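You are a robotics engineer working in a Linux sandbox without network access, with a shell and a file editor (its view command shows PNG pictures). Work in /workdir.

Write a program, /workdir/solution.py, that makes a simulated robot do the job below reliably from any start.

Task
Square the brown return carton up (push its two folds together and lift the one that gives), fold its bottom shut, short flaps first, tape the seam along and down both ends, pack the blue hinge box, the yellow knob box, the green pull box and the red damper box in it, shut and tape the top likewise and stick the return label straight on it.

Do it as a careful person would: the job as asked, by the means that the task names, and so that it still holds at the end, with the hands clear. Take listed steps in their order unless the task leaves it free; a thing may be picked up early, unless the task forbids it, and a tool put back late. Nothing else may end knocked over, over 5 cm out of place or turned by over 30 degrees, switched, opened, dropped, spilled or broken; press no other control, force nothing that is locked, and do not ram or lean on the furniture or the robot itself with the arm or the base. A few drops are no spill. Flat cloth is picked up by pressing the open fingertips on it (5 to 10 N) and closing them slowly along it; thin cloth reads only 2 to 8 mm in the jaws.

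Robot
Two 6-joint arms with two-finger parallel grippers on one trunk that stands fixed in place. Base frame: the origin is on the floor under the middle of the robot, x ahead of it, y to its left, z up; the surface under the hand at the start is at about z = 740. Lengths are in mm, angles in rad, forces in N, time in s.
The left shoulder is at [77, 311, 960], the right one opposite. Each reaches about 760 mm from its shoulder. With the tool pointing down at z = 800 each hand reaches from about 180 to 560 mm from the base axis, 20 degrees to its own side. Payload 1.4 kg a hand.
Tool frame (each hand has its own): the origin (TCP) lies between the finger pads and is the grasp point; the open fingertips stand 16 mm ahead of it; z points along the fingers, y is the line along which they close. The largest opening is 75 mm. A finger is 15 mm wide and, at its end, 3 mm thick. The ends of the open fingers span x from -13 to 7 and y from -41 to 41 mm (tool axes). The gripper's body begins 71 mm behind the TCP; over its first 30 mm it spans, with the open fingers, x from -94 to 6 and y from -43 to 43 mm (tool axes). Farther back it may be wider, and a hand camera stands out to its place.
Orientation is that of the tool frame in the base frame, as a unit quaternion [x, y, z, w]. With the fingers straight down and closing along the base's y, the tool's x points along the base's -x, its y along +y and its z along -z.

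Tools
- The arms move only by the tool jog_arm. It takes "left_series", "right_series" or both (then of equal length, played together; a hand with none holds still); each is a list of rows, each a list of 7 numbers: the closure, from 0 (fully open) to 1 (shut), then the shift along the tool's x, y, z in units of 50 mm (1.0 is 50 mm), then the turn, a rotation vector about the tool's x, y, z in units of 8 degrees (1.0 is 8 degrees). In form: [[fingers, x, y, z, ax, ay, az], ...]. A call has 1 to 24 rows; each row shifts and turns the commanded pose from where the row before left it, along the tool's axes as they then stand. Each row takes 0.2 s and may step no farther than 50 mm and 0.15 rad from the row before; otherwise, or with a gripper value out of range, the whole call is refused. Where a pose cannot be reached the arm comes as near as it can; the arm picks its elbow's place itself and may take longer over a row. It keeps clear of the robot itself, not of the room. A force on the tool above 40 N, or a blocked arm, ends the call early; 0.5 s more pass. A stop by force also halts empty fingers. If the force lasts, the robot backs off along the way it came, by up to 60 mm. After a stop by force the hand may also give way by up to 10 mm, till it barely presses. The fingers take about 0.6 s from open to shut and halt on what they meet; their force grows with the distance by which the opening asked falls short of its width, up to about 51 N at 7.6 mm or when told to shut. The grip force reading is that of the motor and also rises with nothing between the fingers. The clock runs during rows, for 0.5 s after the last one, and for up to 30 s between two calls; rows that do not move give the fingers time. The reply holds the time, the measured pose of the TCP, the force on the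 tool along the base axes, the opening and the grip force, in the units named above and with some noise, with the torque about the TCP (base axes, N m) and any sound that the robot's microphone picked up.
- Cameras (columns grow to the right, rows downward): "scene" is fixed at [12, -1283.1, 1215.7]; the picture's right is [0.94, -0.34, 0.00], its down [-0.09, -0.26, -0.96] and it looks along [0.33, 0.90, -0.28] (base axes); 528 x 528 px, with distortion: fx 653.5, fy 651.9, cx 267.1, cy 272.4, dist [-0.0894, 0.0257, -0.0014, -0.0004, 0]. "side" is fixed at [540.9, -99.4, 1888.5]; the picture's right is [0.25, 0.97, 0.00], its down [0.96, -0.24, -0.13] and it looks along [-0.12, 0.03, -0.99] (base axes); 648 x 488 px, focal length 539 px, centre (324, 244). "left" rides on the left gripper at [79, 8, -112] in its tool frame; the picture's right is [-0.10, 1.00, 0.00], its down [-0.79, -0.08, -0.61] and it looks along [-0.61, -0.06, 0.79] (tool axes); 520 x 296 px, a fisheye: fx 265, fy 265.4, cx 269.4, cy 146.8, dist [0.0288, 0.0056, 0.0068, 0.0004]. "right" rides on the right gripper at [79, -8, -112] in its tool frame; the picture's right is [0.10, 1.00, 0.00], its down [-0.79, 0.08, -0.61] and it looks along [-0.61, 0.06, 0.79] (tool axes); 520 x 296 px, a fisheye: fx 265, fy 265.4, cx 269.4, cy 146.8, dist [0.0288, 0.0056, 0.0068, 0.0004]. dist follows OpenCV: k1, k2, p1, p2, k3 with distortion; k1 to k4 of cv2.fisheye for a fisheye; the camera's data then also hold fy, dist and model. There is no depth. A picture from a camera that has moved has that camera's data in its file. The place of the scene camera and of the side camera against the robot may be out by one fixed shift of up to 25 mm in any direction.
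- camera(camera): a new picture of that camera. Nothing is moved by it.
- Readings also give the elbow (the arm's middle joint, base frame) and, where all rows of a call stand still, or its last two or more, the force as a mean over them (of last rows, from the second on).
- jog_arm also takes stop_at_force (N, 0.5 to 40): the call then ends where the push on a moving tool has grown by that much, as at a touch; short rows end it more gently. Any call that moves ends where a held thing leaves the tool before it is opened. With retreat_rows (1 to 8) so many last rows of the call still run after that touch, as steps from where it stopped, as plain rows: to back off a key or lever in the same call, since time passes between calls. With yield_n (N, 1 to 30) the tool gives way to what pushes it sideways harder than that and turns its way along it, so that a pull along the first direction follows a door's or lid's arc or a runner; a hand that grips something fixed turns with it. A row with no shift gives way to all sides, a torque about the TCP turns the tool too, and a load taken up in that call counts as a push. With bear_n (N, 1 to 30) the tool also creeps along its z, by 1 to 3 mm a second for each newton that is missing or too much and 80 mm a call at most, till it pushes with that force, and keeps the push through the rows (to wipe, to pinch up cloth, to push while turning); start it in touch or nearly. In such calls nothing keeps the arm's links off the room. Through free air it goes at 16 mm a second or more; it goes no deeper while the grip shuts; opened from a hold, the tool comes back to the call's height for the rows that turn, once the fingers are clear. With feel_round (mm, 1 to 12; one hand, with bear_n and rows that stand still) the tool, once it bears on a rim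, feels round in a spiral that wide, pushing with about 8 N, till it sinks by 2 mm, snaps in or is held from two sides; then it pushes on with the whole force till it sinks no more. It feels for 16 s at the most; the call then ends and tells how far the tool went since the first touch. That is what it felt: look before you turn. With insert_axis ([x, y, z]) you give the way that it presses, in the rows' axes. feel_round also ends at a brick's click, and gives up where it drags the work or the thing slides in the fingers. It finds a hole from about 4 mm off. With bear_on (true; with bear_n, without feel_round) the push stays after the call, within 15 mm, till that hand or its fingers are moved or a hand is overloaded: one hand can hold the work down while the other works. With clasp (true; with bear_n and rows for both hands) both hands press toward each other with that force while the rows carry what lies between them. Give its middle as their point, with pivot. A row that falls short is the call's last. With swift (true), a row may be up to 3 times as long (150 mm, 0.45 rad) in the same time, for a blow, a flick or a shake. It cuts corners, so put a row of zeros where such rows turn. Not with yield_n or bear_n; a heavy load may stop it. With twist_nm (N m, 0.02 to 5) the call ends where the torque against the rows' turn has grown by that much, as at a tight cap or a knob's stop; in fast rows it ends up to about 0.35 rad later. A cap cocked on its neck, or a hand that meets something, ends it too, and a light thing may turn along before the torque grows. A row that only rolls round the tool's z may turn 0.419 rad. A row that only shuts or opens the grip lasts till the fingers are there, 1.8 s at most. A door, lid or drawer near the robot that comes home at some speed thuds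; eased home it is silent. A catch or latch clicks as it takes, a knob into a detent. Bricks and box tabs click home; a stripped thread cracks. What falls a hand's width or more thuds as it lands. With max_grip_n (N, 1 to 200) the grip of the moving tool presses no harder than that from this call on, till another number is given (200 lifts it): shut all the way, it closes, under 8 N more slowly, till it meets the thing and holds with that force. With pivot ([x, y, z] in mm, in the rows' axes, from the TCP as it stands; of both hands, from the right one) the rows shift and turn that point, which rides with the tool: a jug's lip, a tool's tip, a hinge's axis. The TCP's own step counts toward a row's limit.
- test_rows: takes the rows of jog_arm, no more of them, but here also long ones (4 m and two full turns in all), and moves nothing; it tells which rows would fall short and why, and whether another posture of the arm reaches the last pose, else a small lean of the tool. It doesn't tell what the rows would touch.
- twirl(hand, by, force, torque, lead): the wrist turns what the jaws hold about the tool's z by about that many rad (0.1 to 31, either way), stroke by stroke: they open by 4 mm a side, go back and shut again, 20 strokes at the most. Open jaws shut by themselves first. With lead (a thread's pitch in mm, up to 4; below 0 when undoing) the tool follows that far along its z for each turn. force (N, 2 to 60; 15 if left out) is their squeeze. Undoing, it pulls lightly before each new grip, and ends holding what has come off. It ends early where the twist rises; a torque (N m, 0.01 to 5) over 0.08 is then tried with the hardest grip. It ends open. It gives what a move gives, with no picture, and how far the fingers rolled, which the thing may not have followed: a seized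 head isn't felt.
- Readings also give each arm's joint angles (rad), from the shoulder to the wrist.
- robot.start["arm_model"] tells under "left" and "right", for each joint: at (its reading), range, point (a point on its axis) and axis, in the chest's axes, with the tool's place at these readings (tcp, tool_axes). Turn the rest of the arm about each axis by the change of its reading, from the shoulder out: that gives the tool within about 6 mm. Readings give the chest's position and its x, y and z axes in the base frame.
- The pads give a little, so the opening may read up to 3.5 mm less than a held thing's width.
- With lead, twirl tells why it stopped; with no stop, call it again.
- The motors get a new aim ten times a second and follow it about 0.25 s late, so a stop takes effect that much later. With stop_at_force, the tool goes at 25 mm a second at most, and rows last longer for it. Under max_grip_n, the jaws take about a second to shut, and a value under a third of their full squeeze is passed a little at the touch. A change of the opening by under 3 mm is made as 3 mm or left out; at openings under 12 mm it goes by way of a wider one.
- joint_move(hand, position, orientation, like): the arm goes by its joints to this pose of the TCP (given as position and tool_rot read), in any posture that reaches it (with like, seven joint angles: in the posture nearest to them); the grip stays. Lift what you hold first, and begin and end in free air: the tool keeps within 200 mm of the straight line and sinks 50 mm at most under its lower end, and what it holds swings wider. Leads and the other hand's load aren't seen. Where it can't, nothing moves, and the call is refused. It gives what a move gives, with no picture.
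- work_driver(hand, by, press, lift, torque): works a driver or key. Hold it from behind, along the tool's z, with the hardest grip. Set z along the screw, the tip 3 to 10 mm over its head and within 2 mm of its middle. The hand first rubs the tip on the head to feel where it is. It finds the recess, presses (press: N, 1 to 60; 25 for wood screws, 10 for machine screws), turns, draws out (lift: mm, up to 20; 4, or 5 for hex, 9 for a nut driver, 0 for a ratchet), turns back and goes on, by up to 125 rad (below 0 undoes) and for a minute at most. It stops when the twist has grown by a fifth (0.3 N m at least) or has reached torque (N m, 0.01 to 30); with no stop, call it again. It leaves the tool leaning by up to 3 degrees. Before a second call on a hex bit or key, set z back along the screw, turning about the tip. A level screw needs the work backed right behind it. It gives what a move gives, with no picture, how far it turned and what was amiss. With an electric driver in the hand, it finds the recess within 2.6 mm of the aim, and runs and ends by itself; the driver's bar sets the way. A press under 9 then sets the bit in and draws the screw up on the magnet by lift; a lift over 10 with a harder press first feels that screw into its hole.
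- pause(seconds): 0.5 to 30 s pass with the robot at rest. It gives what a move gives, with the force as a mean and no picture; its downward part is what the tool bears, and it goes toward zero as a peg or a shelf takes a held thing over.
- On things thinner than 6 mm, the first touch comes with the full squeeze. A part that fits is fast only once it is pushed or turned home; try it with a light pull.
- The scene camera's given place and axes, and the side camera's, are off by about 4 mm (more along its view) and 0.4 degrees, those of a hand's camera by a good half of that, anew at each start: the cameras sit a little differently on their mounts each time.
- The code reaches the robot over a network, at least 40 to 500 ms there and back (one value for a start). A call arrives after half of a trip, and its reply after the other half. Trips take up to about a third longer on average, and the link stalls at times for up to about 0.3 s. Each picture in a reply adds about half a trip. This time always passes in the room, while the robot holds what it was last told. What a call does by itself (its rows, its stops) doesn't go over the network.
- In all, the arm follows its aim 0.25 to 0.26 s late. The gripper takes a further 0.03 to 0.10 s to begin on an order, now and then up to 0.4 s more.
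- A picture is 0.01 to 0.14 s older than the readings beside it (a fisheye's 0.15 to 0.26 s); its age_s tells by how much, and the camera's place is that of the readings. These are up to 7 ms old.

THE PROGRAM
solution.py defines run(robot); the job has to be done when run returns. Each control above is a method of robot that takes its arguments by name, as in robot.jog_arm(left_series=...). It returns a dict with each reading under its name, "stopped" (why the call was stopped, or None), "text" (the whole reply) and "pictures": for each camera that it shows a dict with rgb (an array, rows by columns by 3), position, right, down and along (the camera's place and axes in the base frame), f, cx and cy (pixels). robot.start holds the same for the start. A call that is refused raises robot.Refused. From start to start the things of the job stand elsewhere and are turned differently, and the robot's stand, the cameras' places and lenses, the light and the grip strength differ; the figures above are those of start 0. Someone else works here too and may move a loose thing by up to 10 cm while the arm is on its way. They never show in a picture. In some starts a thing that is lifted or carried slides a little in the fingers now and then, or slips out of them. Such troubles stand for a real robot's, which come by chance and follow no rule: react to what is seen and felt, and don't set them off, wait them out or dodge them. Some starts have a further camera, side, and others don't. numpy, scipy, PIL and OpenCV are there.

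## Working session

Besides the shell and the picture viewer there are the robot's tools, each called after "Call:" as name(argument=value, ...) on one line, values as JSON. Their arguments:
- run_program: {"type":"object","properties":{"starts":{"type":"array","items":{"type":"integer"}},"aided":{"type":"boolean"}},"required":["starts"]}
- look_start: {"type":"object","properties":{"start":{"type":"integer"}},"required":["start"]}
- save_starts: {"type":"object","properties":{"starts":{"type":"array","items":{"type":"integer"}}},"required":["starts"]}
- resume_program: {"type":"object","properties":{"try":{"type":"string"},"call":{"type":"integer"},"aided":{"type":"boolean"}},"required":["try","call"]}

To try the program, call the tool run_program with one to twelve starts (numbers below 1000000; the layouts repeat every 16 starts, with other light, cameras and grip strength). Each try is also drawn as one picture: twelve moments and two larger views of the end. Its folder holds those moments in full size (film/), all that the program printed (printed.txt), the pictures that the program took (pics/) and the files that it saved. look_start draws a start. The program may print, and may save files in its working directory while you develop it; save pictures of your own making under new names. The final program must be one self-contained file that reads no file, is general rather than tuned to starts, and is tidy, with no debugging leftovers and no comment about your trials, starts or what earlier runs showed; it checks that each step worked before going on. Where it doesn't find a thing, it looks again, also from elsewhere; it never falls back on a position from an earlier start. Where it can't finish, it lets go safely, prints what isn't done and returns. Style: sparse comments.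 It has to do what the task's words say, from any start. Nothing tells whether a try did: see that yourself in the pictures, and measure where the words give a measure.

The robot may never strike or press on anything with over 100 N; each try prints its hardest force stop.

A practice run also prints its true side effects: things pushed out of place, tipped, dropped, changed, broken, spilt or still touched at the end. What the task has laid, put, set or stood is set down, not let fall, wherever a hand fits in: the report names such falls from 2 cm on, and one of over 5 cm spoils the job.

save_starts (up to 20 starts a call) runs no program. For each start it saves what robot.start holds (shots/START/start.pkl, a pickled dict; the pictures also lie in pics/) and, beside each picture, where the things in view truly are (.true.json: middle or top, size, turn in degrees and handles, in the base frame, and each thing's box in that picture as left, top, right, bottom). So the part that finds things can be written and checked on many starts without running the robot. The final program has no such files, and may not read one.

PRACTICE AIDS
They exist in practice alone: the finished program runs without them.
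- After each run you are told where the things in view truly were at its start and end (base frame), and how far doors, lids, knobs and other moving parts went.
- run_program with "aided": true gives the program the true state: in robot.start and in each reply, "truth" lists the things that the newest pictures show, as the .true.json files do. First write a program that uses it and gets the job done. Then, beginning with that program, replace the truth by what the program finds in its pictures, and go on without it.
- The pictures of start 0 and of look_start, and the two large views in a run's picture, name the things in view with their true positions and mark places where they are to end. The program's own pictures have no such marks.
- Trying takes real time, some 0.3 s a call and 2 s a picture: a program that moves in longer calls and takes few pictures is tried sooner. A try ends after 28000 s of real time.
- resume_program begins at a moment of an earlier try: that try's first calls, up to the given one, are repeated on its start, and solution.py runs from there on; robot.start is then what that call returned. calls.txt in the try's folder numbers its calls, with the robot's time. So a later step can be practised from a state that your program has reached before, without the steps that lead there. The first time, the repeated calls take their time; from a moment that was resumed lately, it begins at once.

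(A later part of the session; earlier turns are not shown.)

```bash
cd /workdir; cat src/h_job.py src/i_tape.py
```

```text
# ---------------------------------------------------------------- the job

LOW_TIP, PIN_TIP = vec(0, -39, 16), vec(0, -3, 15)
LEGS, BASE = FLAP + WALL, WALL + CARD
LYING_FROM = 355
SLOTS = {'green': (-31, 12, 7), 'blue': (29, 12, 7), 'red': (-31, 12, 37), 'yellow': (29, 12, 45)}
LEG, END = 58, HALF_L + ROLLER_RADIUS
ALOFT = Aim(vec(330, 560, 1150), down(35, 50))
TAPE_SPOT, PACK_SPOT = place(428, -80, TABLE, 7), place(412, 30, TABLE, 7)


class Job(Eyes):
    def rest(self, *arms):
        for arm in arms:
            self.travel(arm, Aim(vec(270, 460 * arm.sign, 980), down(35 * arm.sign, 15)))

    def press(self, arm, aim, force):
        """Comes down on aim and tells the height at which it bears."""
        self.go(arm, aim, aim.push(-force * Z), step=4)
        return arm.pose(aim.at)[2]

    # squaring

    @staticmethod
    def pin(flat, y, z):
        return Aim(flat(0, y, z), flat.R @ down(0, 0, 35), PIN_TIP)

    @staticmethod
    def lifter(flat, angle, off=3, force=2):
        wall = Place(flat(110, -105, 0), flat.R @ turn(Y, -angle))
        return Aim(wall(np.interp(angle, (0, 50), (140, 128)), 0, -off), flat.R @ down(90, 0, 42), LOW_TIP,
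                   force * wall.R[:, 2] - max(cos(angle), 0) * flat.R[:, 0])

    def pin_flat(self, flat):
        """Sets the left fingertips on the ledge of the lower bottom flap."""
        left = self.left
        self.travel(left, self.pin(flat, -142, 40), 1)
        self.go(left, self.pin(flat, -142, 10), step=15)
        floor = self.press(left, self.pin(flat, -142, 0), 2) - TABLE
        pressed = self.press(left, self.pin(flat, -142, 0), 8)
        self.go(left, self.pin(flat, -142, 0), self.pin(flat, -142, floor + 9), self.pin(flat, -136, floor + 5), step=3)
        self.settle(left)
        self.go(left, self.pin(flat, -119, floor + 5), step=3)
        self.note('pin free', left.pose(PIN_TIP)[2] - TABLE - floor)
        return self.press(left, self.pin(flat, -119, floor + 3), 8) - pressed

    def square(self):
        left, right = self.arms
        flat = self.find_flat()
        start = self.lifter(flat, 0, 0, 0).push(NONE)
        outside = start.by(38 * flat.R[:, 0])
        self.travel(right, outside.by(60 * Z), 0)
        ledge = self.pin_flat(flat)
        self.note('ledge', ledge)
        flat = Place(flat(0, 4, 0), flat.R)
        self.go(right, outside.by(10 * Z), step=20)
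        self.go(right, outside.push(-Z), start.push(-Z - flat.R[:, 0]), step=4)
        self.go(right, *[self.lifter(flat, a) for a in range(4, 105, 5)], step=8)
        held = left.aim.about(PIN_TIP + 6 * X)
        leaning = held._replace(R=turn(flat.R[:, 1], -25) @ held.R)
        self.go(left, leaning, swing=4)
        self.go(right, *[self.lifter(flat, a, force=3) for a in range(110, 136, 5)], step=12)
        self.tell()
        self.wait(20)
        self.go(right, *[self.lifter(flat, a, 8, 0) for a in range(135, 60, -10)], self.lifter(flat, 55, 25, 0), step=15)
        loose = leaning.push(NONE)
        self.go(left, loose, loose.by(5 * Z), loose.by(flat.R @ vec(0, -25, 20)), step=12)
        self.carton_lies(place(*flat.p, flat.yaw + 90), LEGS)

    # turning the carton over

    def stand_up(self, length, spot):
        """Pinches the lying carton's upper flap and tips it away from the robot onto spot."""
        right = self.right
        lying = self.find_lying(length)
        first, last = lying((length + FLAP) / 2, 0, 0), spot(-HALF_W, 0, 0)

        def lifting(pitch, slant, y):
            part, aside, lift, bend = (np.interp(pitch, (0, 20, 35, 45, 70, 80, 90), column) for column in (
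                (0, .18, .4, .55, 1, 1, 1), (0, 0, 0, .1, 1, 1, 1), (0, 0, 20, 35, 35, 12, 0), (15, 8, 5, 5, 5, 0, 0)))
            R = turn(Z, lying.yaw + aside * wrap(spot.yaw - lying.yaw)) @ turn(Y, pitch)
            edge = first + lying.R @ ((last - first) @ lying.R * (part, aside, 0)) + lift * Z
            hinge = Place(edge + R @ vec(-length, y, 155), R @ turn(Y, bend))
            return Aim(hinge(28 - FLAP, 0, 0), hinge.R @ turn(Z, slant) @ frame(X, -Y))

        def way(grip):
            return [lifting(0, *grip).back(70)] + [lifting(pitch, *grip) for pitch in range(0, 91, 5)]

        aims = way(choose(product((35, 45, 25, 55), (0, -30)), lambda grip: self.ease(right, way(grip), 1, ['carton']),
                          15, -8, 'to stand the carton up'))
        self.travel(right, aims[0], .3)
        self.go(right, aims[1], step=10)
        self.grip(right, 1)
        self.st('pinched', right)
        self.go(right, *aims[2:], step=14, swing=5)
        self.grip(right, .5)
        self.go(right, aims[-1].back(70), step=14)
        self.carton_stands(spot, length, FLAP)

    def tip_over(self):
        """Clamps the carton between two fingertips and lets it swing over its far edge, away from the robot."""
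        self.find_rim(LEGS, 90, 90)
        spot = self.carton
        edge = LYING_FROM - spot.p[0]

        def clamp(*rows):
            return {arm: [Aim(spot(x * X + turn(Y, tilt) @ vec(-HALF_W - 48, arm.sign * (HALF_L + gap), 145)),
                              spot.R @ down(0, 12, -50 * arm.sign), vec(6, -3 * arm.sign, 15),
                              spot.R @ vec(0, -arm.sign * force, -weight)) for x, tilt, gap, force, weight in rows]
                    for arm in self.arms}

        for arm, (aim,) in clamp((HALF_W, 0, 35, 0, 0)).items():
            self.travel(arm, aim, 1)
        self.move(clamp((HALF_W, 0, 4, 0, 0), (HALF_W, 0, 0, 7, 0)), step=8)
        self.st('clamp', *self.arms); self.tell()
        self.move(clamp(*[(HALF_W, tilt, 0, 7, 0) for tilt in (2, 4, 7, 10, 14, 18, 22)], (edge, 22, 0, 7, 0)), step=14)
        self.tell()
        self.move(clamp(*[(edge, tilt, 0, 7, .8) for tilt in range(24, 91, 3)]), step=12)
        self.tell()
        self.move(clamp((edge, 90, 0, 0, 0), (edge, 90, 35, 0, 0)), step=12)
        self.carton_lies(Place(spot(edge + (BASE + FLAP) / 2, 0, 0), spot.R), BASE)

    def shove(self, arm, way):
        """Pushes the standing carton lengthwise with two spread fingertips."""
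        spot = self.carton

        def pusher(part, gap=0):
            R = spot.R @ down(-90 * arm.sign, 55)
            return Aim(spot(0, arm.sign * (HALF_L + gap), 62) + part * way, R, vec(-8, 0, 16))

        self.travel(arm, pusher(0, 30), 0)
        self.go(arm, pusher(0), step=10)
        self.follow({arm: [pusher(part) for part in np.linspace(0, 1, int(norm(way) / 12) + 2)[1:]] + [pusher(1)]},
                    gain=.4, most=5)
        self.go(arm, pusher(1, 35))

    # flaps

    def fold_short(self, height, left_most):
        """Bends the short flaps far enough in for them to stay level; the left one may meet the contents."""
        rim = self.find_rim(height, 0, 0)
        most = {self.left: left_most, self.right: 152}

        def pusher(arm, angle, off=0, force=0):
            hinge = flap(rim, LEFT if arm is self.left else RIGHT, angle)
            lean, early = np.interp(angle, (0, 100, 150), (50, 35, 26)), np.interp(angle, (25, 95), (1, 0))
            R = rim.R @ turn(Y, -30 * early) @ down(-90 * arm.sign, lean) @ turn(Z, -90 * early * arm.sign)
            return Aim(hinge(CARD + off + 2 * cos(angle), 0, 60), R, TIP, -force * hinge.R[:, 0])

        for arm in self.arms:
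            self.travel(arm, pusher(arm, 0, 45), 1)
        self.move({arm: [pusher(arm, 0, 8)] for arm in self.arms}, step=15)
        self.move({arm: [pusher(arm, min(a, most[arm]), 0, np.interp(a, (0, 20, 130, 150), (0, 3, 3, 5)))
                         for a in range(0, 153, 8)] for arm in self.arms}, step=12)
        self.st('short', *self.arms); self.tell()
        self.wait(25)
        self.move({arm: [pusher(arm, min(a, most[arm]), off) for a, off in ((140, 2), (110, 8), (95, 12), (95, 50))]
                   for arm in self.arms}, step=14)
        self.move({arm: [arm.aim.by(50 * arm.sign * rim.R[:, 1] + 55 * Z)] for arm in self.arms})
        self.tell()

    def fold_long(self, height):
        """Creases the near flap, then the far one; each hand in turn keeps the carton in place."""
        left, right = self.arms
        rim = self.find_rim(height, 90, 0)

        def pusher(arm, angle, y, off=0, force=0):
            hinge = flap(rim, FAR if arm is left else NEAR, angle)
            return Aim(hinge(CARD + off + 4 * cos(angle), y, 58), rim.R @ down(-90 * arm.sign, 45), TIP,
                       -force * hinge.R[:, 0])

        def pinch(angle, moment=0):
            hinge = flap(rim, FAR, angle)
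            return Aim(hinge(CARD / 2, 78, 48), hinge.R @ down(-90, 55), torque=-moment * rim.R[:, 1])

        astride = Aim(rim(HALF_W + 1 - 13, 66, -1), rim.R @ down(-90, 50), vec(6, 0, 16))
        self.travel(left, astride.by(rim.R @ vec(7, 20, 100)), .5)
        self.travel(right, pusher(right, 0, -45, 45))
        self.go(left, astride.by(rim.R @ vec(7, 12, 40)), astride.by(7 * rim.R[:, 0]).push(-1.5 * Z), step=12)
        left.closure = 1 - 26 / OPENING
        self.move({left: [astride.push(-1.5 * Z)], right: [pusher(right, 0, -45, 2)]}, step=10)
        self.follow({left: [astride] * 4})
        self.st('astride', *self.arms); self.tell()
        angles = range(0, 91, 5)
        force = {a: np.interp(a, (0, 10, 30, 60), (0, 7, 7, 5)) for a in angles}
        self.follow({left: [astride.push(-force[a] * cos(a) * rim.R[:, 0]) for a in angles],
                     right: [pusher(right, a, np.interp(a, (50, 90), (-45, -10)), 0, force[a]) for a in angles]}, gain=.5)
        self.st('near', *self.arms); self.tell()
        self.move({left: [astride], right: [pusher(right, 90, -10, 0, 14)]})
        self.go(left, pinch(0), step=12)
        self.grip(left, 1)
        self.go(left, *[pinch(a, min(.45, a * .04)) for a in range(0, 71, 10)], step=8, swing=4)
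        self.tell()
        self.grip(left, .8)
        self.go(left, pinch(70).back(50), step=15)
        over = pusher(left, 40, 45, 20)
        self.go(left, left.aim.by(70 * Z))
        left.closure = 1
        self.go(left, over.by(rim.R @ vec(0, 20, 20)), over)
        self.go(left, *[pusher(left, a, 45, 0, min(9, (a - 40) / 4)) for a in range(40, 91, 10)], step=8)
        self.tell()
        self.wait(10)
        self.move({arm: [pusher(arm, a, y, off) for a, off in ((90, 0), (75, 0), (60, 3), (40, 25))]
                   for arm, y in ((left, 45), (right, -10))}, step=12)
        self.move({arm: [arm.aim.back(50)] for arm in self.arms})
        self.carton_stands(self.carton, height, 55)
        self.tell()


    # the tape gun

    def take_gun(self, grip):
        right = self.right
        aim = grip.on(self.find_gun())
        self.travel(right, aim.by(80 * Z), .2)
        self.go(right, aim, step=15)
        self.settle(right)
        self.grip(right, 1)
        self.st('gun', right)
        right.hold(*grip.load)
        del self.room['gun']
        self.go(right, aim.by(90 * Z), step=12)

    def lay_gun(self, grip, gun):
        right = self.right
        aim = grip.on(gun)
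        self.travel(right, aim.by(70 * Z), pace=.7)
        self.go(right, aim.by(12 * Z), step=20)
        self.go(right, aim.by(-2 * Z), step=4)
        right.hold()
        self.go(right, aim)
        self.grip(right, .2)
        self.go(right, aim.by(80 * Z), step=25)
        self.gun_lies(gun)

    def gun_room(self, gun, keep=()):
        """How freely the gun would lie there."""
        balls = gun(GUN_BALLS[:, :3])
        blocks = [b for name, blocks in self.room.items() if name not in ('gun', 'table', 'robot') for b in blocks]
        return min(min((distance(balls, b) - GUN_BALLS[:, 3]).min() for b in [*blocks, *keep]),
                   self.inside_table(balls[3:]).min() - 25, self.inside_table(balls).min() + 20)

    def park_gun(self):
        """Lays the gun down turned, clear of the work, so that it can be taken with the camera toward its nose."""
        right = self.right
        self.gun_home = self.find_gun()
        self.carry_grip = grip = choose([GunGrip(-66, lean, False) for lean in (10, 20, 30)], lambda g: self.ease(
            right, [g.on(self.gun_home).by(z * Z) for z in (0, 90)], .2, ['gun'], tips=False), 12, -10, 'to take the gun')
        keep = [TAPE_SPOT.block((-105, -135, 0), (135, 260, 200))]

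        def rate(gun):
            room = self.gun_room(gun, keep)
            aims = [g.on(gun).by(z * Z) for g in (grip, TAPING) for z in (0, 90)]
            return room - 100 if room < 0 else min(room, self.ease(right, aims, .2, ['gun', 'table']))

        spots = sorted(product(range(200, 700, 20), range(-640, -200, 20), range(-140, -10, 10)),
                       key=lambda s: norm(vec(*s) - (330, -400, -80)))
        self.gun_park = choose((place(x, y, GUN_HEIGHT, yaw) for x, y, yaw in spots), rate, 18, 2, 'to lay the gun aside')
        self.note('park', self.gun_park.p, self.gun_park.yaw)
        self.take_gun(grip)
        self.lay_gun(grip, self.gun_park)

    def roll(self, top, *rows, hold=None):
        """Rolls through rows of y, z, steepness, facing and force; the left hand may hold against it."""
        paths = {self.right: [TAPING.rolling(top, *row) for row in ramp(*rows, step=(9, 7, 3, 30, 2.5))]}
        if hold:
            paths[self.left] = [hold.push(hold.force - .5 * aim.force) for aim in paths[self.right]]
        self.follow(paths, free=True)
        self.note('roller', I(top.local(self.right.pose(TAPING.roller))), rows[-1], self.right.pull, self.left.pull)

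    def start_tape(self, height):
        """Holds the flaps shut and tapes up the right end and onto the seam."""
        left, right = self.arms
        self.take_gun(TAPING)
        self.travel(right, TAPING.rolling(Place(self.carton(0, 0, height), self.carton.R), -230, 40, 70), pace=.7)
        rim = self.find_rim(height, 90, 50)

        def flatten(z, force=0):
            return Aim(rim(0, 10, z), rim.R @ down(-90, 45), vec(4, 0, 16), -force * Z)

        self.travel(left, flatten(80), .25)
        self.go(left, flatten(40), flatten(25, 8), step=8)
        left.closure = .5
        self.go(left, flatten(CARD, 14), flatten(CARD, 18), step=6)
        rim = self.find_rim(height, 90, 90)
        top = Place(rim(0, 0, CARD), rim.R)
        self.travel(right, TAPING.rolling(top, -END - 25, -LEG, 80), pace=.7)
        self.roll(top, (-END - 25, -LEG, 80, -90, 0), (-END - 3, -LEG, 80, -90, 0), (-END, -LEG, 80, -90, 6.5),
                  (-END, -12, 80, -90, 6.5), (-END, -4, 80, -90, 1), (-END + 3, 9, 80, -45, 1),
                  (-HALF_L + 4, 12, 78, 0, 3), (-HALF_L + 6, 12, 78, 0, 12), (-75, 12, 70, 0, 12))
        return top

    def tape_seam(self, top):
        left = self.left
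        self.go(left, left.aim.push(NONE), left.aim.push(NONE).by(top.R @ vec(0, 60, 40)))
        self.travel(left, ALOFT, 1)
        self.roll(top, (-75, 12, 70, 0, 12), (20, 12, 55, 0, 11), (HALF_L - 8, 12, 30, 0, 10), (HALF_L - 5, 12, 28, 0, 0),
                  (END, 14, 20, 45, 0), (END + 5, 0, 15, 90, 0))

    def end_tape(self, top):
        """Tapes down the left end while the left hand holds the carton, and cuts."""
        left, right = self.arms

        def way(steep):
            return [TAPING.rolling(top, END, z, steep) for z in (-10, -LEG)]

        low = choose(range(0, 21, 5), lambda steep: self.ease(right, way(steep), skip=['carton']), 12, -8, 'to end the tape')
        self.roll(top, (END + 5, 0, 15, 90, 0), (END + 5, -10, low, 90, 0))
        holds = [Aim(top(x, y, 0), down(yaw, lean, side), vec(3, 0, 16)) for y, yaw, lean, side, x in product(
            (20, -20), (-10, -40), (45, 35, 55), (0, -20), (0, 40))]
        hold = choose(holds, lambda a: min(3 * left.reach(a, a.by(30 * Z)), self.gaps(
            left, left.joints(a.by(-30 * Z)), 1, ['carton'], way(low)).min()), 40, 12, 'to hold the carton')
        self.note('hold', top.local(hold.point), I(hold.R[:, 2] * 100))
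        self.travel(left, hold.by(35 * Z))
        self.go(left, hold.by(3 * Z), step=12)
        self.follow({left: [hold.push(-force * Z) for force in (3, 7, 11, 11)]}, free=True)
        self.st('hold', left); self.tell('red tape gun'); self.call('camera', camera='scene')
        self.roll(top, (END + 5, -10, low, 90, 0), (END, -10, low, 90, 1), (END, -12, low, 90, 7),
                  (END, -LEG, low, 90, 7), (END, -LEG, low, 90, 0), hold=hold.push(-11 * Z))
        self.st('hold', left); self.tell('red tape gun'); self.call('camera', camera='scene')
        self.go(left, hold, hold.by(35 * Z))
        self.travel(left, ALOFT)

    def cut_tape(self, top):
        self.go(self.right, TAPING.rolling(top, END + 6, -LEG, 30), TAPING.rolling(top, END + 25, -LEG + 10, 55),
                TAPING.rolling(top, END + 90, 30, 55), step=15, swing=5)

    def tape(self, height):
        top = self.start_tape(height)
        self.tape_seam(top)
        self.end_tape(top)
        self.cut_tape(top)
        self.lay_gun(TAPING, self.gun_park)

    def return_gun(self):
        self.take_gun(self.carry_grip)
        self.lay_gun(self.carry_grip, self.gun_home)
```

```bash
cd /workdir; cat src/j_pack.py; cat dev.py aid.py; cat solution.py; cat mk.py ll
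```

```text
    # packing

    def box_grips(self, name, box):
        """Ways to grip the box across its width, the plainest first, each as the tool's place in the box's frame."""
        length, width, height = BOXES[name]
        options = sorted(product((0, 10, 20, 30, 40, 48), (0, -8, 8), (0, .5)), key=lambda option: np.abs(option) @ (1, 4, 15))
        for (lean, side, off), flip in product(options, (0, 180)):
            R = turn(Z, flip)
            tip = R @ vec(-off * (length / 2 - 18), 0, max(height / 2 - 20, 9 + abs(side) / 2 - height / 2))
            yield Aim(box(tip), box.R @ R @ down(0, lean, side), TIP), max(1 - (width + 20) / OPENING, 0), lean == side == off == 0

    def box_room(self, name, box):
        """How freely the box would lie there."""
        length, width, _ = BOXES[name]
        spine = box(np.outer((-1, 0, 1), X) * (length - width + 10) / 2)
        blocks = [b for other, blocks in self.room.items() if other not in (name, 'table', 'robot') for b in blocks]
        return min(self.inside_table(spine).min(), *[distance(spine, b).min() for b in blocks]) - width / 2

    def take_box(self, name, box, aim, closure):
        """Grips and lifts the box; tells where it sits in the hand."""
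        left, size = self.left, BOXES[name]
        self.travel(left, aim.by(45 * Z).back(10), closure)
        self.go(left, aim.by(16 * Z).back(14), step=15)
        self.settle(left)
        self.st('over', left)
        self.go(left, aim, step=10)
        self.st('down', left)
        self.grip(left, 1, 14)
        self.st('box', left)
        if abs(left.opening - size[1]) > 12:
            raise Trouble(f'the {name} box was missed')
        hand = left.pose
        held = Place(hand.local(box.p), hand.R.T @ box.R)
        balls = [(*held(x, 0, 0), size[1] / 2) for x in np.linspace(-1, 1, 4) * (size[0] - size[1] + 10) / 2]
        left.hold(1.2, held.p, balls)
        del self.room[name]
        self.go(left, aim.by(45 * Z), step=12)
        return held

    def release_box(self, size):
        self.left.hold()
        self.grip(self.left, max(1 - (size[1] + 8) / OPENING, 0))

    def bring_near(self, name, box, aim, closure):
        """Moves the box to where the hand can take it from straight above."""
        left, size = self.left, BOXES[name]
        tool = Place(box.local(aim.point), box.R.T @ aim.R)

        def grip_at(spot):
            return Aim(spot(tool.p), spot.R @ tool.R, TIP)

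        def rate(spot):
            aims = [grip_at(spot), Aim(spot(0, 0, size[2] / 2 - 20), down(heading(-grip_at(spot).R[:, 0])), TIP)]
            room = self.box_room(name, spot) - 20
            return room - 100 if room < 0 else min(room, self.ease(left, aims, closure, [name, 'table']))

        ahead = 180 * (tool.R[0, 0] > 0)
        spots = [Place(left.base * (1, 1, 0) + turn(Z, a) @ vec(r, 0, box.p[2]), turn(Z, a + ahead))
                 for r, a in product(range(340, 470, 20), range(-30, 60, 5))]
        spot = choose(sorted(spots, key=lambda s: norm(s.p - box.p)), rate, 15, 0, f'to set the {name} box down')
        self.take_box(name, box, aim, closure)
        self.travel(left, grip_at(spot).by(40 * Z), pace=.7)
        self.go(left, grip_at(spot).by(-1 * Z), step=8)
        self.release_box(size)
        self.go(left, left.aim.by(45 * Z).back(10), step=15)
        self.box_lies(name, spot)

    def rake(self, name, box):
        """Hooks the fingertips over the box's far edge and draws it nearer."""
        left, size = self.left, BOXES[name]
        bearing = heading(box.p - left.base)
        slant = wrap(box.yaw + 90 - bearing, 180)
        across, toward = turn(Z, bearing + slant) @ X, turn(Z, bearing + slant / 2) @ -X

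        def stroke(way, lean, part):
            hook = Aim(box.p + across * (size[1] / 2 + 14) + Z * (size[2] / 2 - 14 / np.tan(rad(lean))),
                       down(bearing + part * slant, lean), vec(7, 0, 16))
            drawn = hook.by(toward * way)._replace(R=down(bearing + part * slant, max(lean - way / 5, 45)))
            return [hook.by(25 * Z + 25 * toward), hook.by(12 * Z), hook.push(-2 * Z), drawn.push(-2 * Z), drawn.by(40 * Z)]

        def rate(option):
            room = self.box_room(name, Place(box.p + toward * option[0], box.R))
            return min(room + 5, self.ease(left, stroke(*option), .6, [name], tips=False))

        aims = stroke(*choose(product((100, 70, 40), (45, 50, 55, 60, 64), (1, .5, 0)), rate, 3, -6, f'to draw the {name} box nearer'))
        self.note('rake', round(norm(aims[3].point - aims[2].point)), I(aims[0].R[:, 2] * 100))
        self.travel(left, aims[0], .6)
        self.go(left, aims[1], step=10)
        self.settle(left)
        self.go(left, *aims[2:], step=9)

    def put_in(self, name, held, slot):
        left, size = self.left, BOXES[name]
        spot = self.carton
        R = spot.R @ turn(Y, -6 * np.sign(slot[0])) @ turn(X, 3) @ turn(Z, -90 if held.R[0, 0] < 0 else 90) @ held.R.T
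        across = turn(Z, heading(spot.p - left.base)) @ Y

        def over(z):
            return Aim(spot(*slot[:2], z + size[2] / 2), turn(across, -np.interp(z, (120, 200), (0, 10))) @ R, held.p)

        self.travel(left, over(BASE + FLAP + 35), pace=.7)
        self.go(left, over(BASE + FLAP - 20), step=15)
        self.settle(left)
        self.go(left, over(120), over(slot[2] + 25), step=14)
        self.settle(left)
        self.go(left, over(slot[2] + 1), step=6)
        self.st('in', left); self.tell(name)
        self.release_box(size)
        self.go(left, over(120), over(BASE + FLAP + 35), step=20)
        self.tell(name)

    def get_ready(self, name):
        """Turns and moves the box until it is out of the way and can be taken from above; gives that grip."""
        left = self.left
        for _ in range(7):
            box = self.find_box(name)
            grip = next((g for g in self.box_grips(name, box) if left.reach(g[0], g[0].by(45 * Z)) > 2
                         and self.ease(left, [g[0]], g[1], [name, 'table']) > 0), None)
            self.note(name, I(box.p), round(box.yaw), grip and (I(grip[0].R[:, 2] * 100), grip[2]))
            if grip is None:
                self.rake(name, box)
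            elif grip[2]:
                return box, grip[0], grip[1]
            else:
                self.bring_near(name, box, *grip[:2])
        raise Trouble(f'the {name} box cannot be got hold of')

    def pack(self, name):
        self.find_rim(BASE, 0, 0)
        self.put_in(name, self.take_box(name, *self.get_ready(name)), SLOTS[name])

"""Development harness: logging, checkpoints, truth."""
import sys,pickle,os,glob,time,traceback
sys.path.insert(0,'/workdir')
import prog
from prog import *
np.set_printoptions(precision=1,suppress=True,linewidth=200)
I=lambda v: np.round(v).astype(int)
CAL={12:[-1.1,.14,.6,.95,-1.82,.4, .1,-.1,1.1,1.2,1.3,-4.8]}
STD=[h+'_'+k for h in ('left','right') for k in ('position','tool_rot','wrist_force','torque','opening','gripper_force','joint angles','elbow')]+['stopped','clock','chest position','chest axes','text','pictures','truth','sound']
class Dev:
    n=0; off=NONE; quiet=False; clock=0; keep=True
    def say(s,*a):
        with open('log.txt','a') as f: print(*a,file=f)
    def note(s,*a): s.say(f'[{s.n} {s.clock:.0f}s]',*a)
    def call(s,control,**args):
        r=super().call(control,**args); s.n+=1; s.clock=r.get('clock',s.clock); s.take(r)
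        if control=='camera' and s.keep:
            c=dict(r['pictures'][args['camera']]); c.update(cam=args['camera'],n=s.n,truth=r.get('truth'))
            pickle.dump(c,open(f'shot_{s.n:04d}_{c["cam"]}.pkl','wb'))
        extra=[f'{k[:24]}: {str(v)[:110]}' for k,v in r.items() if k not in STD and not any(w in k for w in ('allow a turn','taken','mean force','stops so far','stopped in')) and control!='camera']
        if extra or r.get('stopped'): s.note(r.get('stopped') or '',*extra)
        return r
    def take(s,r):
        if not hasattr(s,'T'): s.T={}
        for t in r.get('truth') or []:
            t=dict(t)
            for k in ('centre','top','pivot','handles'):
                if k in t: t[k]=np.array(t[k])-s.off
            s.T[t['name'].replace('brown return ','').replace('carton ','')]=t
    def st(s,tag,*arms):
        for a in arms: s.note(tag,a.name[0],I(a.pose(a.aim.at)),'miss',I(s.miss(a)),I(deg(rotvec(a.aim.R@a.pose.R.T))),'F',I(a.force),'o',round(a.opening))
    def tell(s,*names,cam='side',tag=''):
        if cam: s.call('camera',camera=cam)
        c=s.T['carton']; o=f"{tag} carton {I(c['centre'])} yaw {c['yaw']:.0f} tilt {c['tilt']} |"
        for n,t in sorted(s.T.items()):
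            if 'now' in t and n!='back wall' and abs(t['now'])>.9: o+=' '+''.join(w[0] for w in n.split()[:2])+' %.0f'%t['now']
        for n in names:
            n=next((k for k in s.T if k.startswith(n+' ') and k.endswith('box')),n)
            if n in s.T: o+=f" | {n} {I(s.T[n]['centre'])} {s.T[n].get('yaw')} {s.T[n].get('tilt')}"
        s.note(o)
    def save(s,name):
        s.wait(.5); d={k:v for k,v in s.__dict__.items() if k!='robot'}
        pickle.dump(d,open(f'ck_{name}.pkl','wb')); s.note('CHECKPOINT',name)
    def load(s,run,name):
        s.__dict__.update(pickle.load(open(glob.glob(f'/workdir/runs/{run}*/ck_{name}.pkl')[0],'rb')))
    def known(s,start=12):
        for a,o in zip(s.arms,rad(CAL[start]).reshape(2,6)): a.offset=o; a.rebase()
        s.off=vec(11,0,0); s.take(s.robot.start)
def guard(job,f):
    try: f(job)
    except Exception: job.note(traceback.format_exc()[-900:])
from dev import *
BOX={'blue hinge box':(100,55,38),'yellow knob box':(75,50,38),'green pull box':(125,40,30),'red damper box':(70,45,28)}
class Aid(Dev,Job):
    def things(s):
        s.tell(); s.call('camera',camera='scene')
        for n,d in BOX.items():
            t=s.T[n]; s.box_lies(n.split()[0],place(*t['centre'],t['yaw']))
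        t=s.T['return label']; s.room['feeder']=[place(*t['centre'],t['yaw']).block((-60,-57,-75),(60,86,2))]
        s.room['card']=[place(770,50,740).block((0,-215,0),(200,215,290))]; s.edge=295
        s.find_gun()
    def find_gun(s):
        s.tell(); t=s.T['red tape gun']; g=place(*t['centre'],t['yaw'])
        s.room['gun']=[g.block((-153,-29,-29),(-33,-5,20)),g.block((-40,-46,-29),(70,63,29)),g.block((70,-62,-29),(153,0,29))]; return g
    def inside_table(s,P): return np.minimum(P[...,0]-s.edge,P[...,1]+600)
    def find_flat(s):
        s.tell(); t=s.T['carton']; c=place(*t['centre'][:2],740,t['yaw']); s.room['carton']=[c.block((-112,-128,0),(262,128,12))]; return c
    def body(s):
        s.tell(); s.call('camera',camera='scene'); return (s.T['carton']['centre']+s.T['back wall']['centre'])/2,wrap(s.T['carton']['yaw']+90,180)
    def find_lying(s,length):
        m,yaw=s.body(); c=place(*m[:2],740,yaw); c=Place(c(-(76-(length-101))/2,0,0),c.R); s.carton_lies(c,length); return c
    def find_rim(s,height,short,long):
        m,yaw=s.body(); s.carton_stands(place(*m[:2],740,yaw),height,76*cos(min(short,long))+4); return place(*m[:2],740+height,yaw)
    def find_box(s,n):
        s.tell(); s.call('camera',camera='scene'); t=s.T[[k for k in BOX if k.startswith(n)][0]]; b=place(*t['centre'],t['yaw']); s.box_lies(n,b); return b
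import sys; sys.path.insert(0,'/workdir')
from aid import *
def main(b):
    b.load('075','yellow'); L,R=b.arms
    a=Aim(vec(560,330,800),down(-75),TIP); b.travel(L,a.by(30*Z),0); b.settle(L); b.st('over',L); b.go(L,a,step=10); b.st('down',L)
    b.wait(3); b.st('wait',L); b.grip(L,.5,14); b.st('half',L); b.grip(L,1,14); b.st('shut',L); b.wait(3); b.st('wait',L)
    b.find_rim(BASE,0,0)
    b.shove(L,TAPE_SPOT.p-b.carton.p); b.tell(); b.save('shoved')
    b.fold_short(BASE,100); b.save('short'); b.fold_long(BASE); b.save('long'); b.tape(BASE); b.save('taped')
    b.find_rim(BASE,90,90); b.shove(R,b.carton.R@vec(0,130,0)); b.find_rim(BASE,90,90); b.return_gun(); b.tell('red tape gun'); b.rest(L,R); b.save('gun')
def run(robot): guard(Aid(robot),main)
import glob,sys
src=''.join(open(f).read() for f in sorted(glob.glob('/workdir/src/[a-y]_*.py')))
open('/workdir/prog.py','w').write(src+'\nI=lambda v: np.round(v).astype(int)\n')
#!/bin/bash
cat $(ls -d /workdir/runs/$1* | tail -1)/log.txt | grep -v '^ *[~^]\+ *$' | sed 's/  */ /g; s/\[ /[/g; s/bb 9[01] //; s/fb 9[01] //; s/lb 9[0-4] //; s/rb 9[0-4] //; s/tilt 90 //' | awk '{k=$0; sub(/^\[[^]]*\]/,"",k); if(k!=p) print; p=k}' | cut -c1-200
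```

```bash
cd /workdir; cat cal.py cal3.py; cat mock.py; cat tr.py sheet.py crop.py
```

```text
from lib import *
import glob,sys
from scipy.optimize import least_squares
def rays(c, uv):
    u=(np.atleast_2d(uv)-[c['cx'],c['cy']])/[c['f'],c.get('fy',c['f'])]
    if c.get('model')=='fisheye':
        r=np.hypot(*u.T)+1e-9; t=r.copy(); k=c['dist']
        for _ in range(8): t=r/(1+k[0]*t**2+k[1]*t**4+k[2]*t**6+k[3]*t**8)
        return np.c_[u*(np.sin(t)/r)[:,None],np.cos(t)]
    if 'dist' in c: u=cv2.undistortPoints(u[:,None],np.eye(3),np.array(c['dist']))[:,0]
    d=np.c_[u,np.ones(len(u))]; return d/np.linalg.norm(d,axis=1)[:,None]
def axes(c): return Rot.from_matrix(np.array([c['right'],c['down'],c['along']]).T).as_matrix()
def load(run):
    S=[pickle.load(open(f,'rb')) for f in sorted(glob.glob(run+'/shot_*'))]
    M={}
    for h in ('left','right'):
        g=np.percentile([cv2.cvtColor(c['rgb'],cv2.COLOR_RGB2GRAY) for c in S if c['cam']==h],85,axis=0)
        M[h]=(cv2.dilate((g<110).astype(np.uint8),np.ones((11,11)))==0).astype(np.uint8)
    sift=cv2.SIFT_create(contrastThreshold=.02,enable_precise_upscale=True)
    for c in S:
        k,d=sift.detectAndCompute(cv2.cvtColor(c['rgb'],cv2.COLOR_RGB2GRAY),M.get(c['cam']))
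        c['uv']=np.array([p.pt for p in k]); c['d']=np.sqrt(d/d.sum(1)[:,None]); c['ray']=rays(c,c['uv'])
    pairs=[]
    for i,a in enumerate(S):
        for j,b in enumerate(S[:i]):
            D=a['d']@b['d'].T; o=np.argpartition(-D,1,axis=1)[:,:2]; n=np.arange(len(D)); d=2-2*D[n[:,None],o]
            ok=(d[:,0]<.6*d[:,1])&(D.argmax(0)[o[:,0]]==n)
            ia,ib=n[ok],o[ok,0]
            if len(ia)>=8: pairs.append(np.c_[np.full(len(ia),i),np.full(len(ia),j),a['ray'][ia],b['ray'][ib]])
    return S,np.vstack(pairs)
def epi(P,R,m):
    i,j=m[:,0].astype(int),m[:,1].astype(int)
    a=np.einsum('nij,nj->ni',R[i],m[:,2:5]); b=np.einsum('nij,nj->ni',R[j],m[:,5:8]); t=P[i]-P[j]
    ta,tb=np.cross(t,a),np.cross(t,b)
    return 265*(ta*b).sum(1)/np.sqrt((ta**2).sum(1)+(tb**2).sum(1))
def solve(fun,m,sig,scales=(20,10,5,2,1,.7,.5,.5,.5),x=None):
    x=np.zeros(len(sig)) if x is None else x
    for s in scales:
        r=epi(*fun(x*sig),m)
        Jm=np.array([(epi(*fun((x+1e-3*e)*sig),m)-r)/1e-3 for e in np.eye(len(x))]).T
        for _ in range(1):
            w=1/(1+(r/s)**2)**2/max(s,1)**2
            H=Jm.T@(Jm*w[:,None])+np.eye(len(x)); x=x-np.linalg.solve(H,Jm.T@(w*r)+x)
    r=epi(*fun(x*sig),m); print('inl',(abs(r)<1).mean().round(3),(abs(r)<3).mean().round(3),'med',np.median(abs(r)).round(3),len(m))
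    return x*sig,np.sqrt(np.diag(np.linalg.inv(H)))*sig
if __name__=='__main__':
    for run in sys.argv[1:]:
        S,m=load(run); s0=pickle.load(open(run+'/s0.pkl','rb'))
        print([int(((m[:,0]==i)|(m[:,1]==i)).sum()) for i in range(len(S))])
        pickle.dump((S,m,s0),open(run+'/cal.pkl','wb'))
from cal import *
import cal
np.set_printoptions(precision=2)
def prep(run):
    S,m,s0=pickle.load(open(run+'/cal.pkl','rb'))
    K={h:Kin(s0['arm_model'][h],np.array(s0['chest position'])) for h in ('left','right')}
    P0=np.array([c['position'] for c in S]); R0=np.array([axes(c) for c in S])
    JP=np.zeros((len(S),3,6)); JR=JP.copy(); Q=np.zeros((len(S),6)); G=Q.copy(); H=np.zeros(len(S),int); TR=np.tile(np.eye(3),(len(S),1,1))
    for i,c in enumerate(S):
        if c['cam'] in K:
            q=np.array(c['read'][c['cam']+'_joint angles'])[J]; p,R,pts,ax=K[c['cam']].chain(q); Q[i]=q; TR[i]=R
            JP[i]=np.cross(ax,P0[i]-pts).T; JR[i]=ax.T; H[i]=c['cam']=='right'
            com=[(pts[1]+pts[2])/2,(pts[2]+pts[3])/2,pts[4],p+R@A(-45,0,-100)]; ms=[1.4,1.0,.5,.9]; frm=[1,2,3,5]
            for j in range(6): G[i,j]=sum(np.cross(c_-pts[j],-9.81e-3*m_*Z)@ax[j] for c_,m_,f in zip(com,ms,frm) if f>=j)
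        else: H[i]=2+(c['cam']=='scene')
    return S,m,P0,R0,JP,JR,Q,G,H,TR
for run in sys.argv[1:]:
    S,m,P0,R0,JP,JR,Q,G,H,TR=prep(run)
    def poses(x,kind):
        P=P0.copy(); mt=x[:24].reshape(4,6); y=x[40:]; hh=np.minimum(H,1)
        dq=y[:12].reshape(2,6)[hh]+y[12:18]*G
        if kind=='gain': dq+=y[18:30].reshape(2,6)[hh]*(Q-Q[2:].mean(0))
        if kind=='play': dq+=y[18:30].reshape(2,6)[hh]*np.tanh(G/.05)
        if kind=='free': dq+=y[18:].reshape(-1,6)
        dq=rad(dq); poses.dq=dq
        P+=np.einsum('nij,nj->ni',JP,dq)+np.einsum('nij,nj->ni',TR,mt[H,:3]); W=np.einsum('nij,nj->ni',JR,dq)+np.einsum('nij,nj->ni',TR,rad(mt[H,3:]))
        return P,Rot.from_rotvec(W).as_matrix()@R0
    def res(x,kind,m):
        P,R=poses(x,kind); it=x[24:40].reshape(4,4); mm=m.copy()
        for col,s in ((0,slice(2,5)),(1,slice(5,8))):
            k=it[H[m[:,col].astype(int)]]; d=m[:,s]; t=np.arccos(d[:,2]); u=d[:,:2]*(t/np.sin(t))[:,None]
            u=u*(1+k[:,:1]/100+k[:,3:]/100*t[:,None]**2)+k[:,1:3]/265; t=np.hypot(*u.T); mm[:,s]=np.c_[u*(np.sin(t)/t)[:,None],np.cos(t)]
        return epi(P,R,mm)
    def sol(kind,m,sig,x,scales):
        for s in scales:
            r=res(x*sig,kind,m); Jm=np.array([(res((x+1e-3*e)*sig,kind,m)-r)/1e-3 for e in np.eye(len(x))]).T
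            w=1/(1+(r/s)**2)**2/max(s,1)**2; Hh=Jm.T@(Jm*w[:,None])+np.eye(len(x)); x=x-np.linalg.solve(Hh,Jm.T@(w*r)+x)
        return x
    base=np.r_[[2,2,2,.25,.25,.25]*2,[14,14,14,.4,.4,.4]*2,[1,2,2,1]*4,[2]*12,[.5]*6]
    x0=sol('flex',m[::3],base,np.zeros(len(base)),(20,10,5,2,1,1,1)); m=m[abs(res(x0*base,'flex',m))<2.5]
    for kind,ex in (('flex',[]),('gain',[2]*12),('play',[.5]*12),('free',[.3]*6*len(S))):
        sig=np.r_[base,ex]; x=sol(kind,m,sig,np.r_[x0,np.zeros(len(ex))],(1,.7,.7,.7))*sig
        print(run,kind,np.median(abs(res(x,kind,m))).round(3),x[40:52],x[52:58])
        if kind=='flex': print(x[:24].reshape(2,12),x[24:40])
        elif kind=='free': print(x[58:].reshape(-1,6)[2:].std(0))
        else: print(x[58:])
"""Kinematic stand-in: runs the job on believed places, reports reach and collision trouble."""
from dev import *
import tr,inspect
BOX={'blue hinge box':(100,55,38),'yellow knob box':(75,50,38),'green pull box':(125,40,30),'red damper box':(70,45,28)}
class Fake:
    class Refused(Exception): pass
    def __init__(s,st): s.start=pickle.load(open(f'/workdir/shots/{st}/start.pkl','rb'))
class Mock(Job):
    t=0; verbose=1
    def __init__(s,st):
        super().__init__(Fake(st)); s.T={**tr.truth(st+16),**tr.truth(st)}; s.bad=[]
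        s.T.setdefault('red tape gun',dict(centre=[{1:592,2:668}.get(st,0),{1:-197,2:-168}.get(st,0),769],yaw={1:0,2:8}.get(st,0)))
    def note(s,*a):
        if s.verbose>1: print('  ',*a)
    def st(s,*a,**k): pass
    tell=save=st
    def call(s,c,**a): s.t+=a.get('seconds',.3); return {}
    def play(s,paths,**o):
        n=max(map(len,paths.values())); s.t+=.2*n+.8*(n//24+1); worst={}
        for i in range(n):
            for arm,p in paths.items():
                a=arm.aim=p[min(i,len(p)-1)]; arm.aim_q=q=arm.joints(a); arm.told_q=q-arm.error(q); arm.told=Place(*arm.chain(arm.told_q)[:2]); arm.sent=arm.told
            for arm in paths:
                q=arm.aim_q; names=[k for k,b in s.room.items() for _ in b]+['shoulder','other']; g=s.gaps(arm,q); g[list(FINGER_ENDS)]+=8
                if len(arm.balls): g[-len(arm.balls):,names.index('table')]+=40
                vals={'reach':(arm.leeway(q)-1,I(deg(q)))}
                for k in set(names)-{'carton'}: c=g[:,[n_==k for n_ in names]]; vals[k]=(c.min()-(4 if k=='robot' else 0),c.min(1).argmin())
                for k,v in vals.items():
                    if v[0]<worst.get((arm.name,k),(0,))[0]: worst[arm.name,k]=v
        if worst:
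            fr=[f for f in inspect.stack() if f.function not in ('play','move','go','follow','grip','settle','roll','press','travel')][0]
            m=f'{fr.function}:{fr.lineno} '+' '.join(f'{a[0]}/{k} {v[0]:.0f} {v[1]}' for (a,k),v in worst.items())
            if m not in s.bad[-3:]: s.bad.append(m); s.verbose and print(m)
    def route(s,arm,goal,skip):
        names=[k for k,b in s.room.items() if k not in skip for _ in b]+['shoulder','other']
        g=s.gaps(arm,np.array([arm.q,goal]),skip=skip)
        for e in (0,1):
            for j,k in enumerate(names):
                if g[e,:,j].min()<2:
                    fr=[f for f in inspect.stack() if f.function not in ('route','travel')][0]
                    m=f'{fr.function}:{fr.lineno} travel {arm.name} {("starts","ends")[e]} in {k} {g[e,:,j].min():.0f} ball {g[e,:,j].argmin()}'; s.bad.append(m); s.verbose and print(m)
        return super().route(arm,goal,skip)
    def things(s):
        s.boxes={}
        for n,d in BOX.items():
            t=s.T[n]; s.box_lies(n.split()[0],place(*t['centre'],t['yaw']))
        t=s.T['return label']; s.label=place(*t['centre'],t['yaw']); s.room['feeder']=[s.label.block((-60,-40,-75),(60,86,2))]
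        s.room['card']=[place(790,50,740).block((0,-215,0),(200,215,290))]; s.edge=250
        t=s.T['red tape gun']; s.gun_lies(place(*t['centre'],t['yaw'])); t=s.T['brown return carton']; s.flat=place(*t['centre'][:2],740,t['yaw'])
    def gun_lies(s,g): s.gun=g; super().gun_lies(g)
    def find_gun(s): return s.gun
    def inside_table(s,P): return np.minimum(P[...,0]-s.edge,P[...,1]+640)
    def find_flat(s): s.room['carton']=[s.flat.block((-112,-128,0),(262,128,12))]; return s.flat
    def find_lying(s,l): return s.carton
    def find_rim(s,h,short,long): s.carton_stands(s.carton,h,76*cos(min(short,long))+4); return Place(s.carton(0,0,h),s.carton.R)
    def box_lies(s,n,b): s.boxes[n]=b; super().box_lies(n,b)
    def find_box(s,n): return s.boxes[n]
    def take_box(s,n,*a): s.left.opening=BOXES[n][1]; return super().take_box(n,*a)
    def rake(s,n,b):
        super().rake(n,b); s.box_lies(n,Place(s.left.aim.point*(1,1,0)+b.p*Z-40*unit((b.p-s.left.base)*(1,1,0)),b.R))
    def shove(s,arm,way): super().shove(arm,way); s.carton=Place(s.carton.p+way,s.carton.R)
from lib import *
import glob,warnings; warnings.simplefilter('ignore')
def truth(st):
    T={}
    for f in glob.glob(f'shots/{st}/pics/*.true.json'):
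        d=json.load(open(f))
        for t in (d if isinstance(d,list) else d.get('things',[])): T[t['name']]=t
    return T
if __name__=='__main__':
  for st in range(16):
    T=truth(st); out=[]
    for n in ('blue hinge box','yellow knob box','green pull box','red damper box'):
        if n not in T: out.append('--'); continue
        t=T[n]; c=A(*t['centre']); best=None
        for lean in (0,10,20,30,40,50,60):
            for side in (0,-10,10,-20,20):
              for yaw in (t['yaw'],t['yaw']+180):
                m=min(cik('left',c+Z*z,down(yaw,lean,side))[1] for z in (5,50))
                cost=lean+5*abs(side)
                if m>2 and (best is None or cost<best[0]): best=(cost,lean,side)
        az=deg(np.arctan2(c[1]-300,c[0]-60))
        out.append('(%d,%d) r%d d%d %s'%(c[0],c[1],np.hypot(c[0]-60,c[1]-300),(t['yaw']-az+90)%180-90,best and best[1:]))
    print(st,' | '.join(out), '| lab',I(T['return label']['centre'][:2]),T['return label']['yaw'])
import sys,glob,cv2,pickle,numpy as np
# sheet.py run cols scale [pattern...]
import os; os.path.exists("/workdir/v/a.png") and os.remove("/workdir/v/a.png")
run=sorted(glob.glob('/workdir/runs/'+sys.argv[1].replace('L','')+'*'))[-1]; cols=int(sys.argv[2]); sc=float(sys.argv[3])
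fs=[]
for p in sys.argv[4:] or ['']:
    fs+=sorted(glob.glob(f'{run}/film/{p[1:]}*.png')) if p.startswith('f') else sorted(glob.glob(f'{run}/shot_*{p}*.pkl'))
ims=[]
for f in fs:
    im=cv2.imread(f) if f.endswith('png') else pickle.load(open(f,'rb'))['rgb'][:,:,::-1].copy()
    im=cv2.resize(im,None,fx=sc,fy=sc,interpolation=cv2.INTER_CUBIC if sc>1 else cv2.INTER_AREA)
    cv2.putText(im,f.split('/')[-1].replace('shot_','')[:-4],(3,15),0,.5,(0,255,0),2); ims.append(im)
rows=[]
for i in range(0,len(ims),cols):
    r=ims[i:i+cols]; H=max(x.shape[0] for x in r)
    rows.append(np.hstack([np.pad(x,((0,H-x.shape[0]),(0,0),(0,0))) for x in r]))
W=max(r.shape[1] for r in rows)
cv2.imwrite('/workdir/v/a.png',np.vstack([np.pad(r,((0,0),(0,W-r.shape[1]),(0,0))) for r in rows]))
import sys,glob,cv2,pickle,os,numpy as np
# crop.py run cols scale x0 y0 x1 y1 patterns
os.path.exists("/workdir/v/a.png") and os.remove("/workdir/v/a.png")
run=sorted(glob.glob('/workdir/runs/'+sys.argv[1].replace('L','')+'*'))[-1]; cols=int(sys.argv[2]); sc=float(sys.argv[3]); x0,y0,x1,y1=map(int,sys.argv[4:8])
ims=[]
for p in sys.argv[8:]:
  for f in sorted(glob.glob(f'{run}/shot_*{p}*.pkl')):
    im=pickle.load(open(f,'rb'))['rgb'][y0:y1,x0:x1,::-1]; im=(255*(im/255)**.65).astype('u1')
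    im=cv2.resize(im,None,fx=sc,fy=sc,interpolation=cv2.INTER_CUBIC); cv2.putText(im,f.split('shot_')[1][:5],(3,15),0,.5,(0,255,0),1); ims.append(im)
while len(ims)%cols: ims.append(ims[0]*0)
cv2.imwrite('/workdir/v/a.png',np.vstack([np.hstack(ims[i:i+cols]) for i in range(0,len(ims),cols)]))
```

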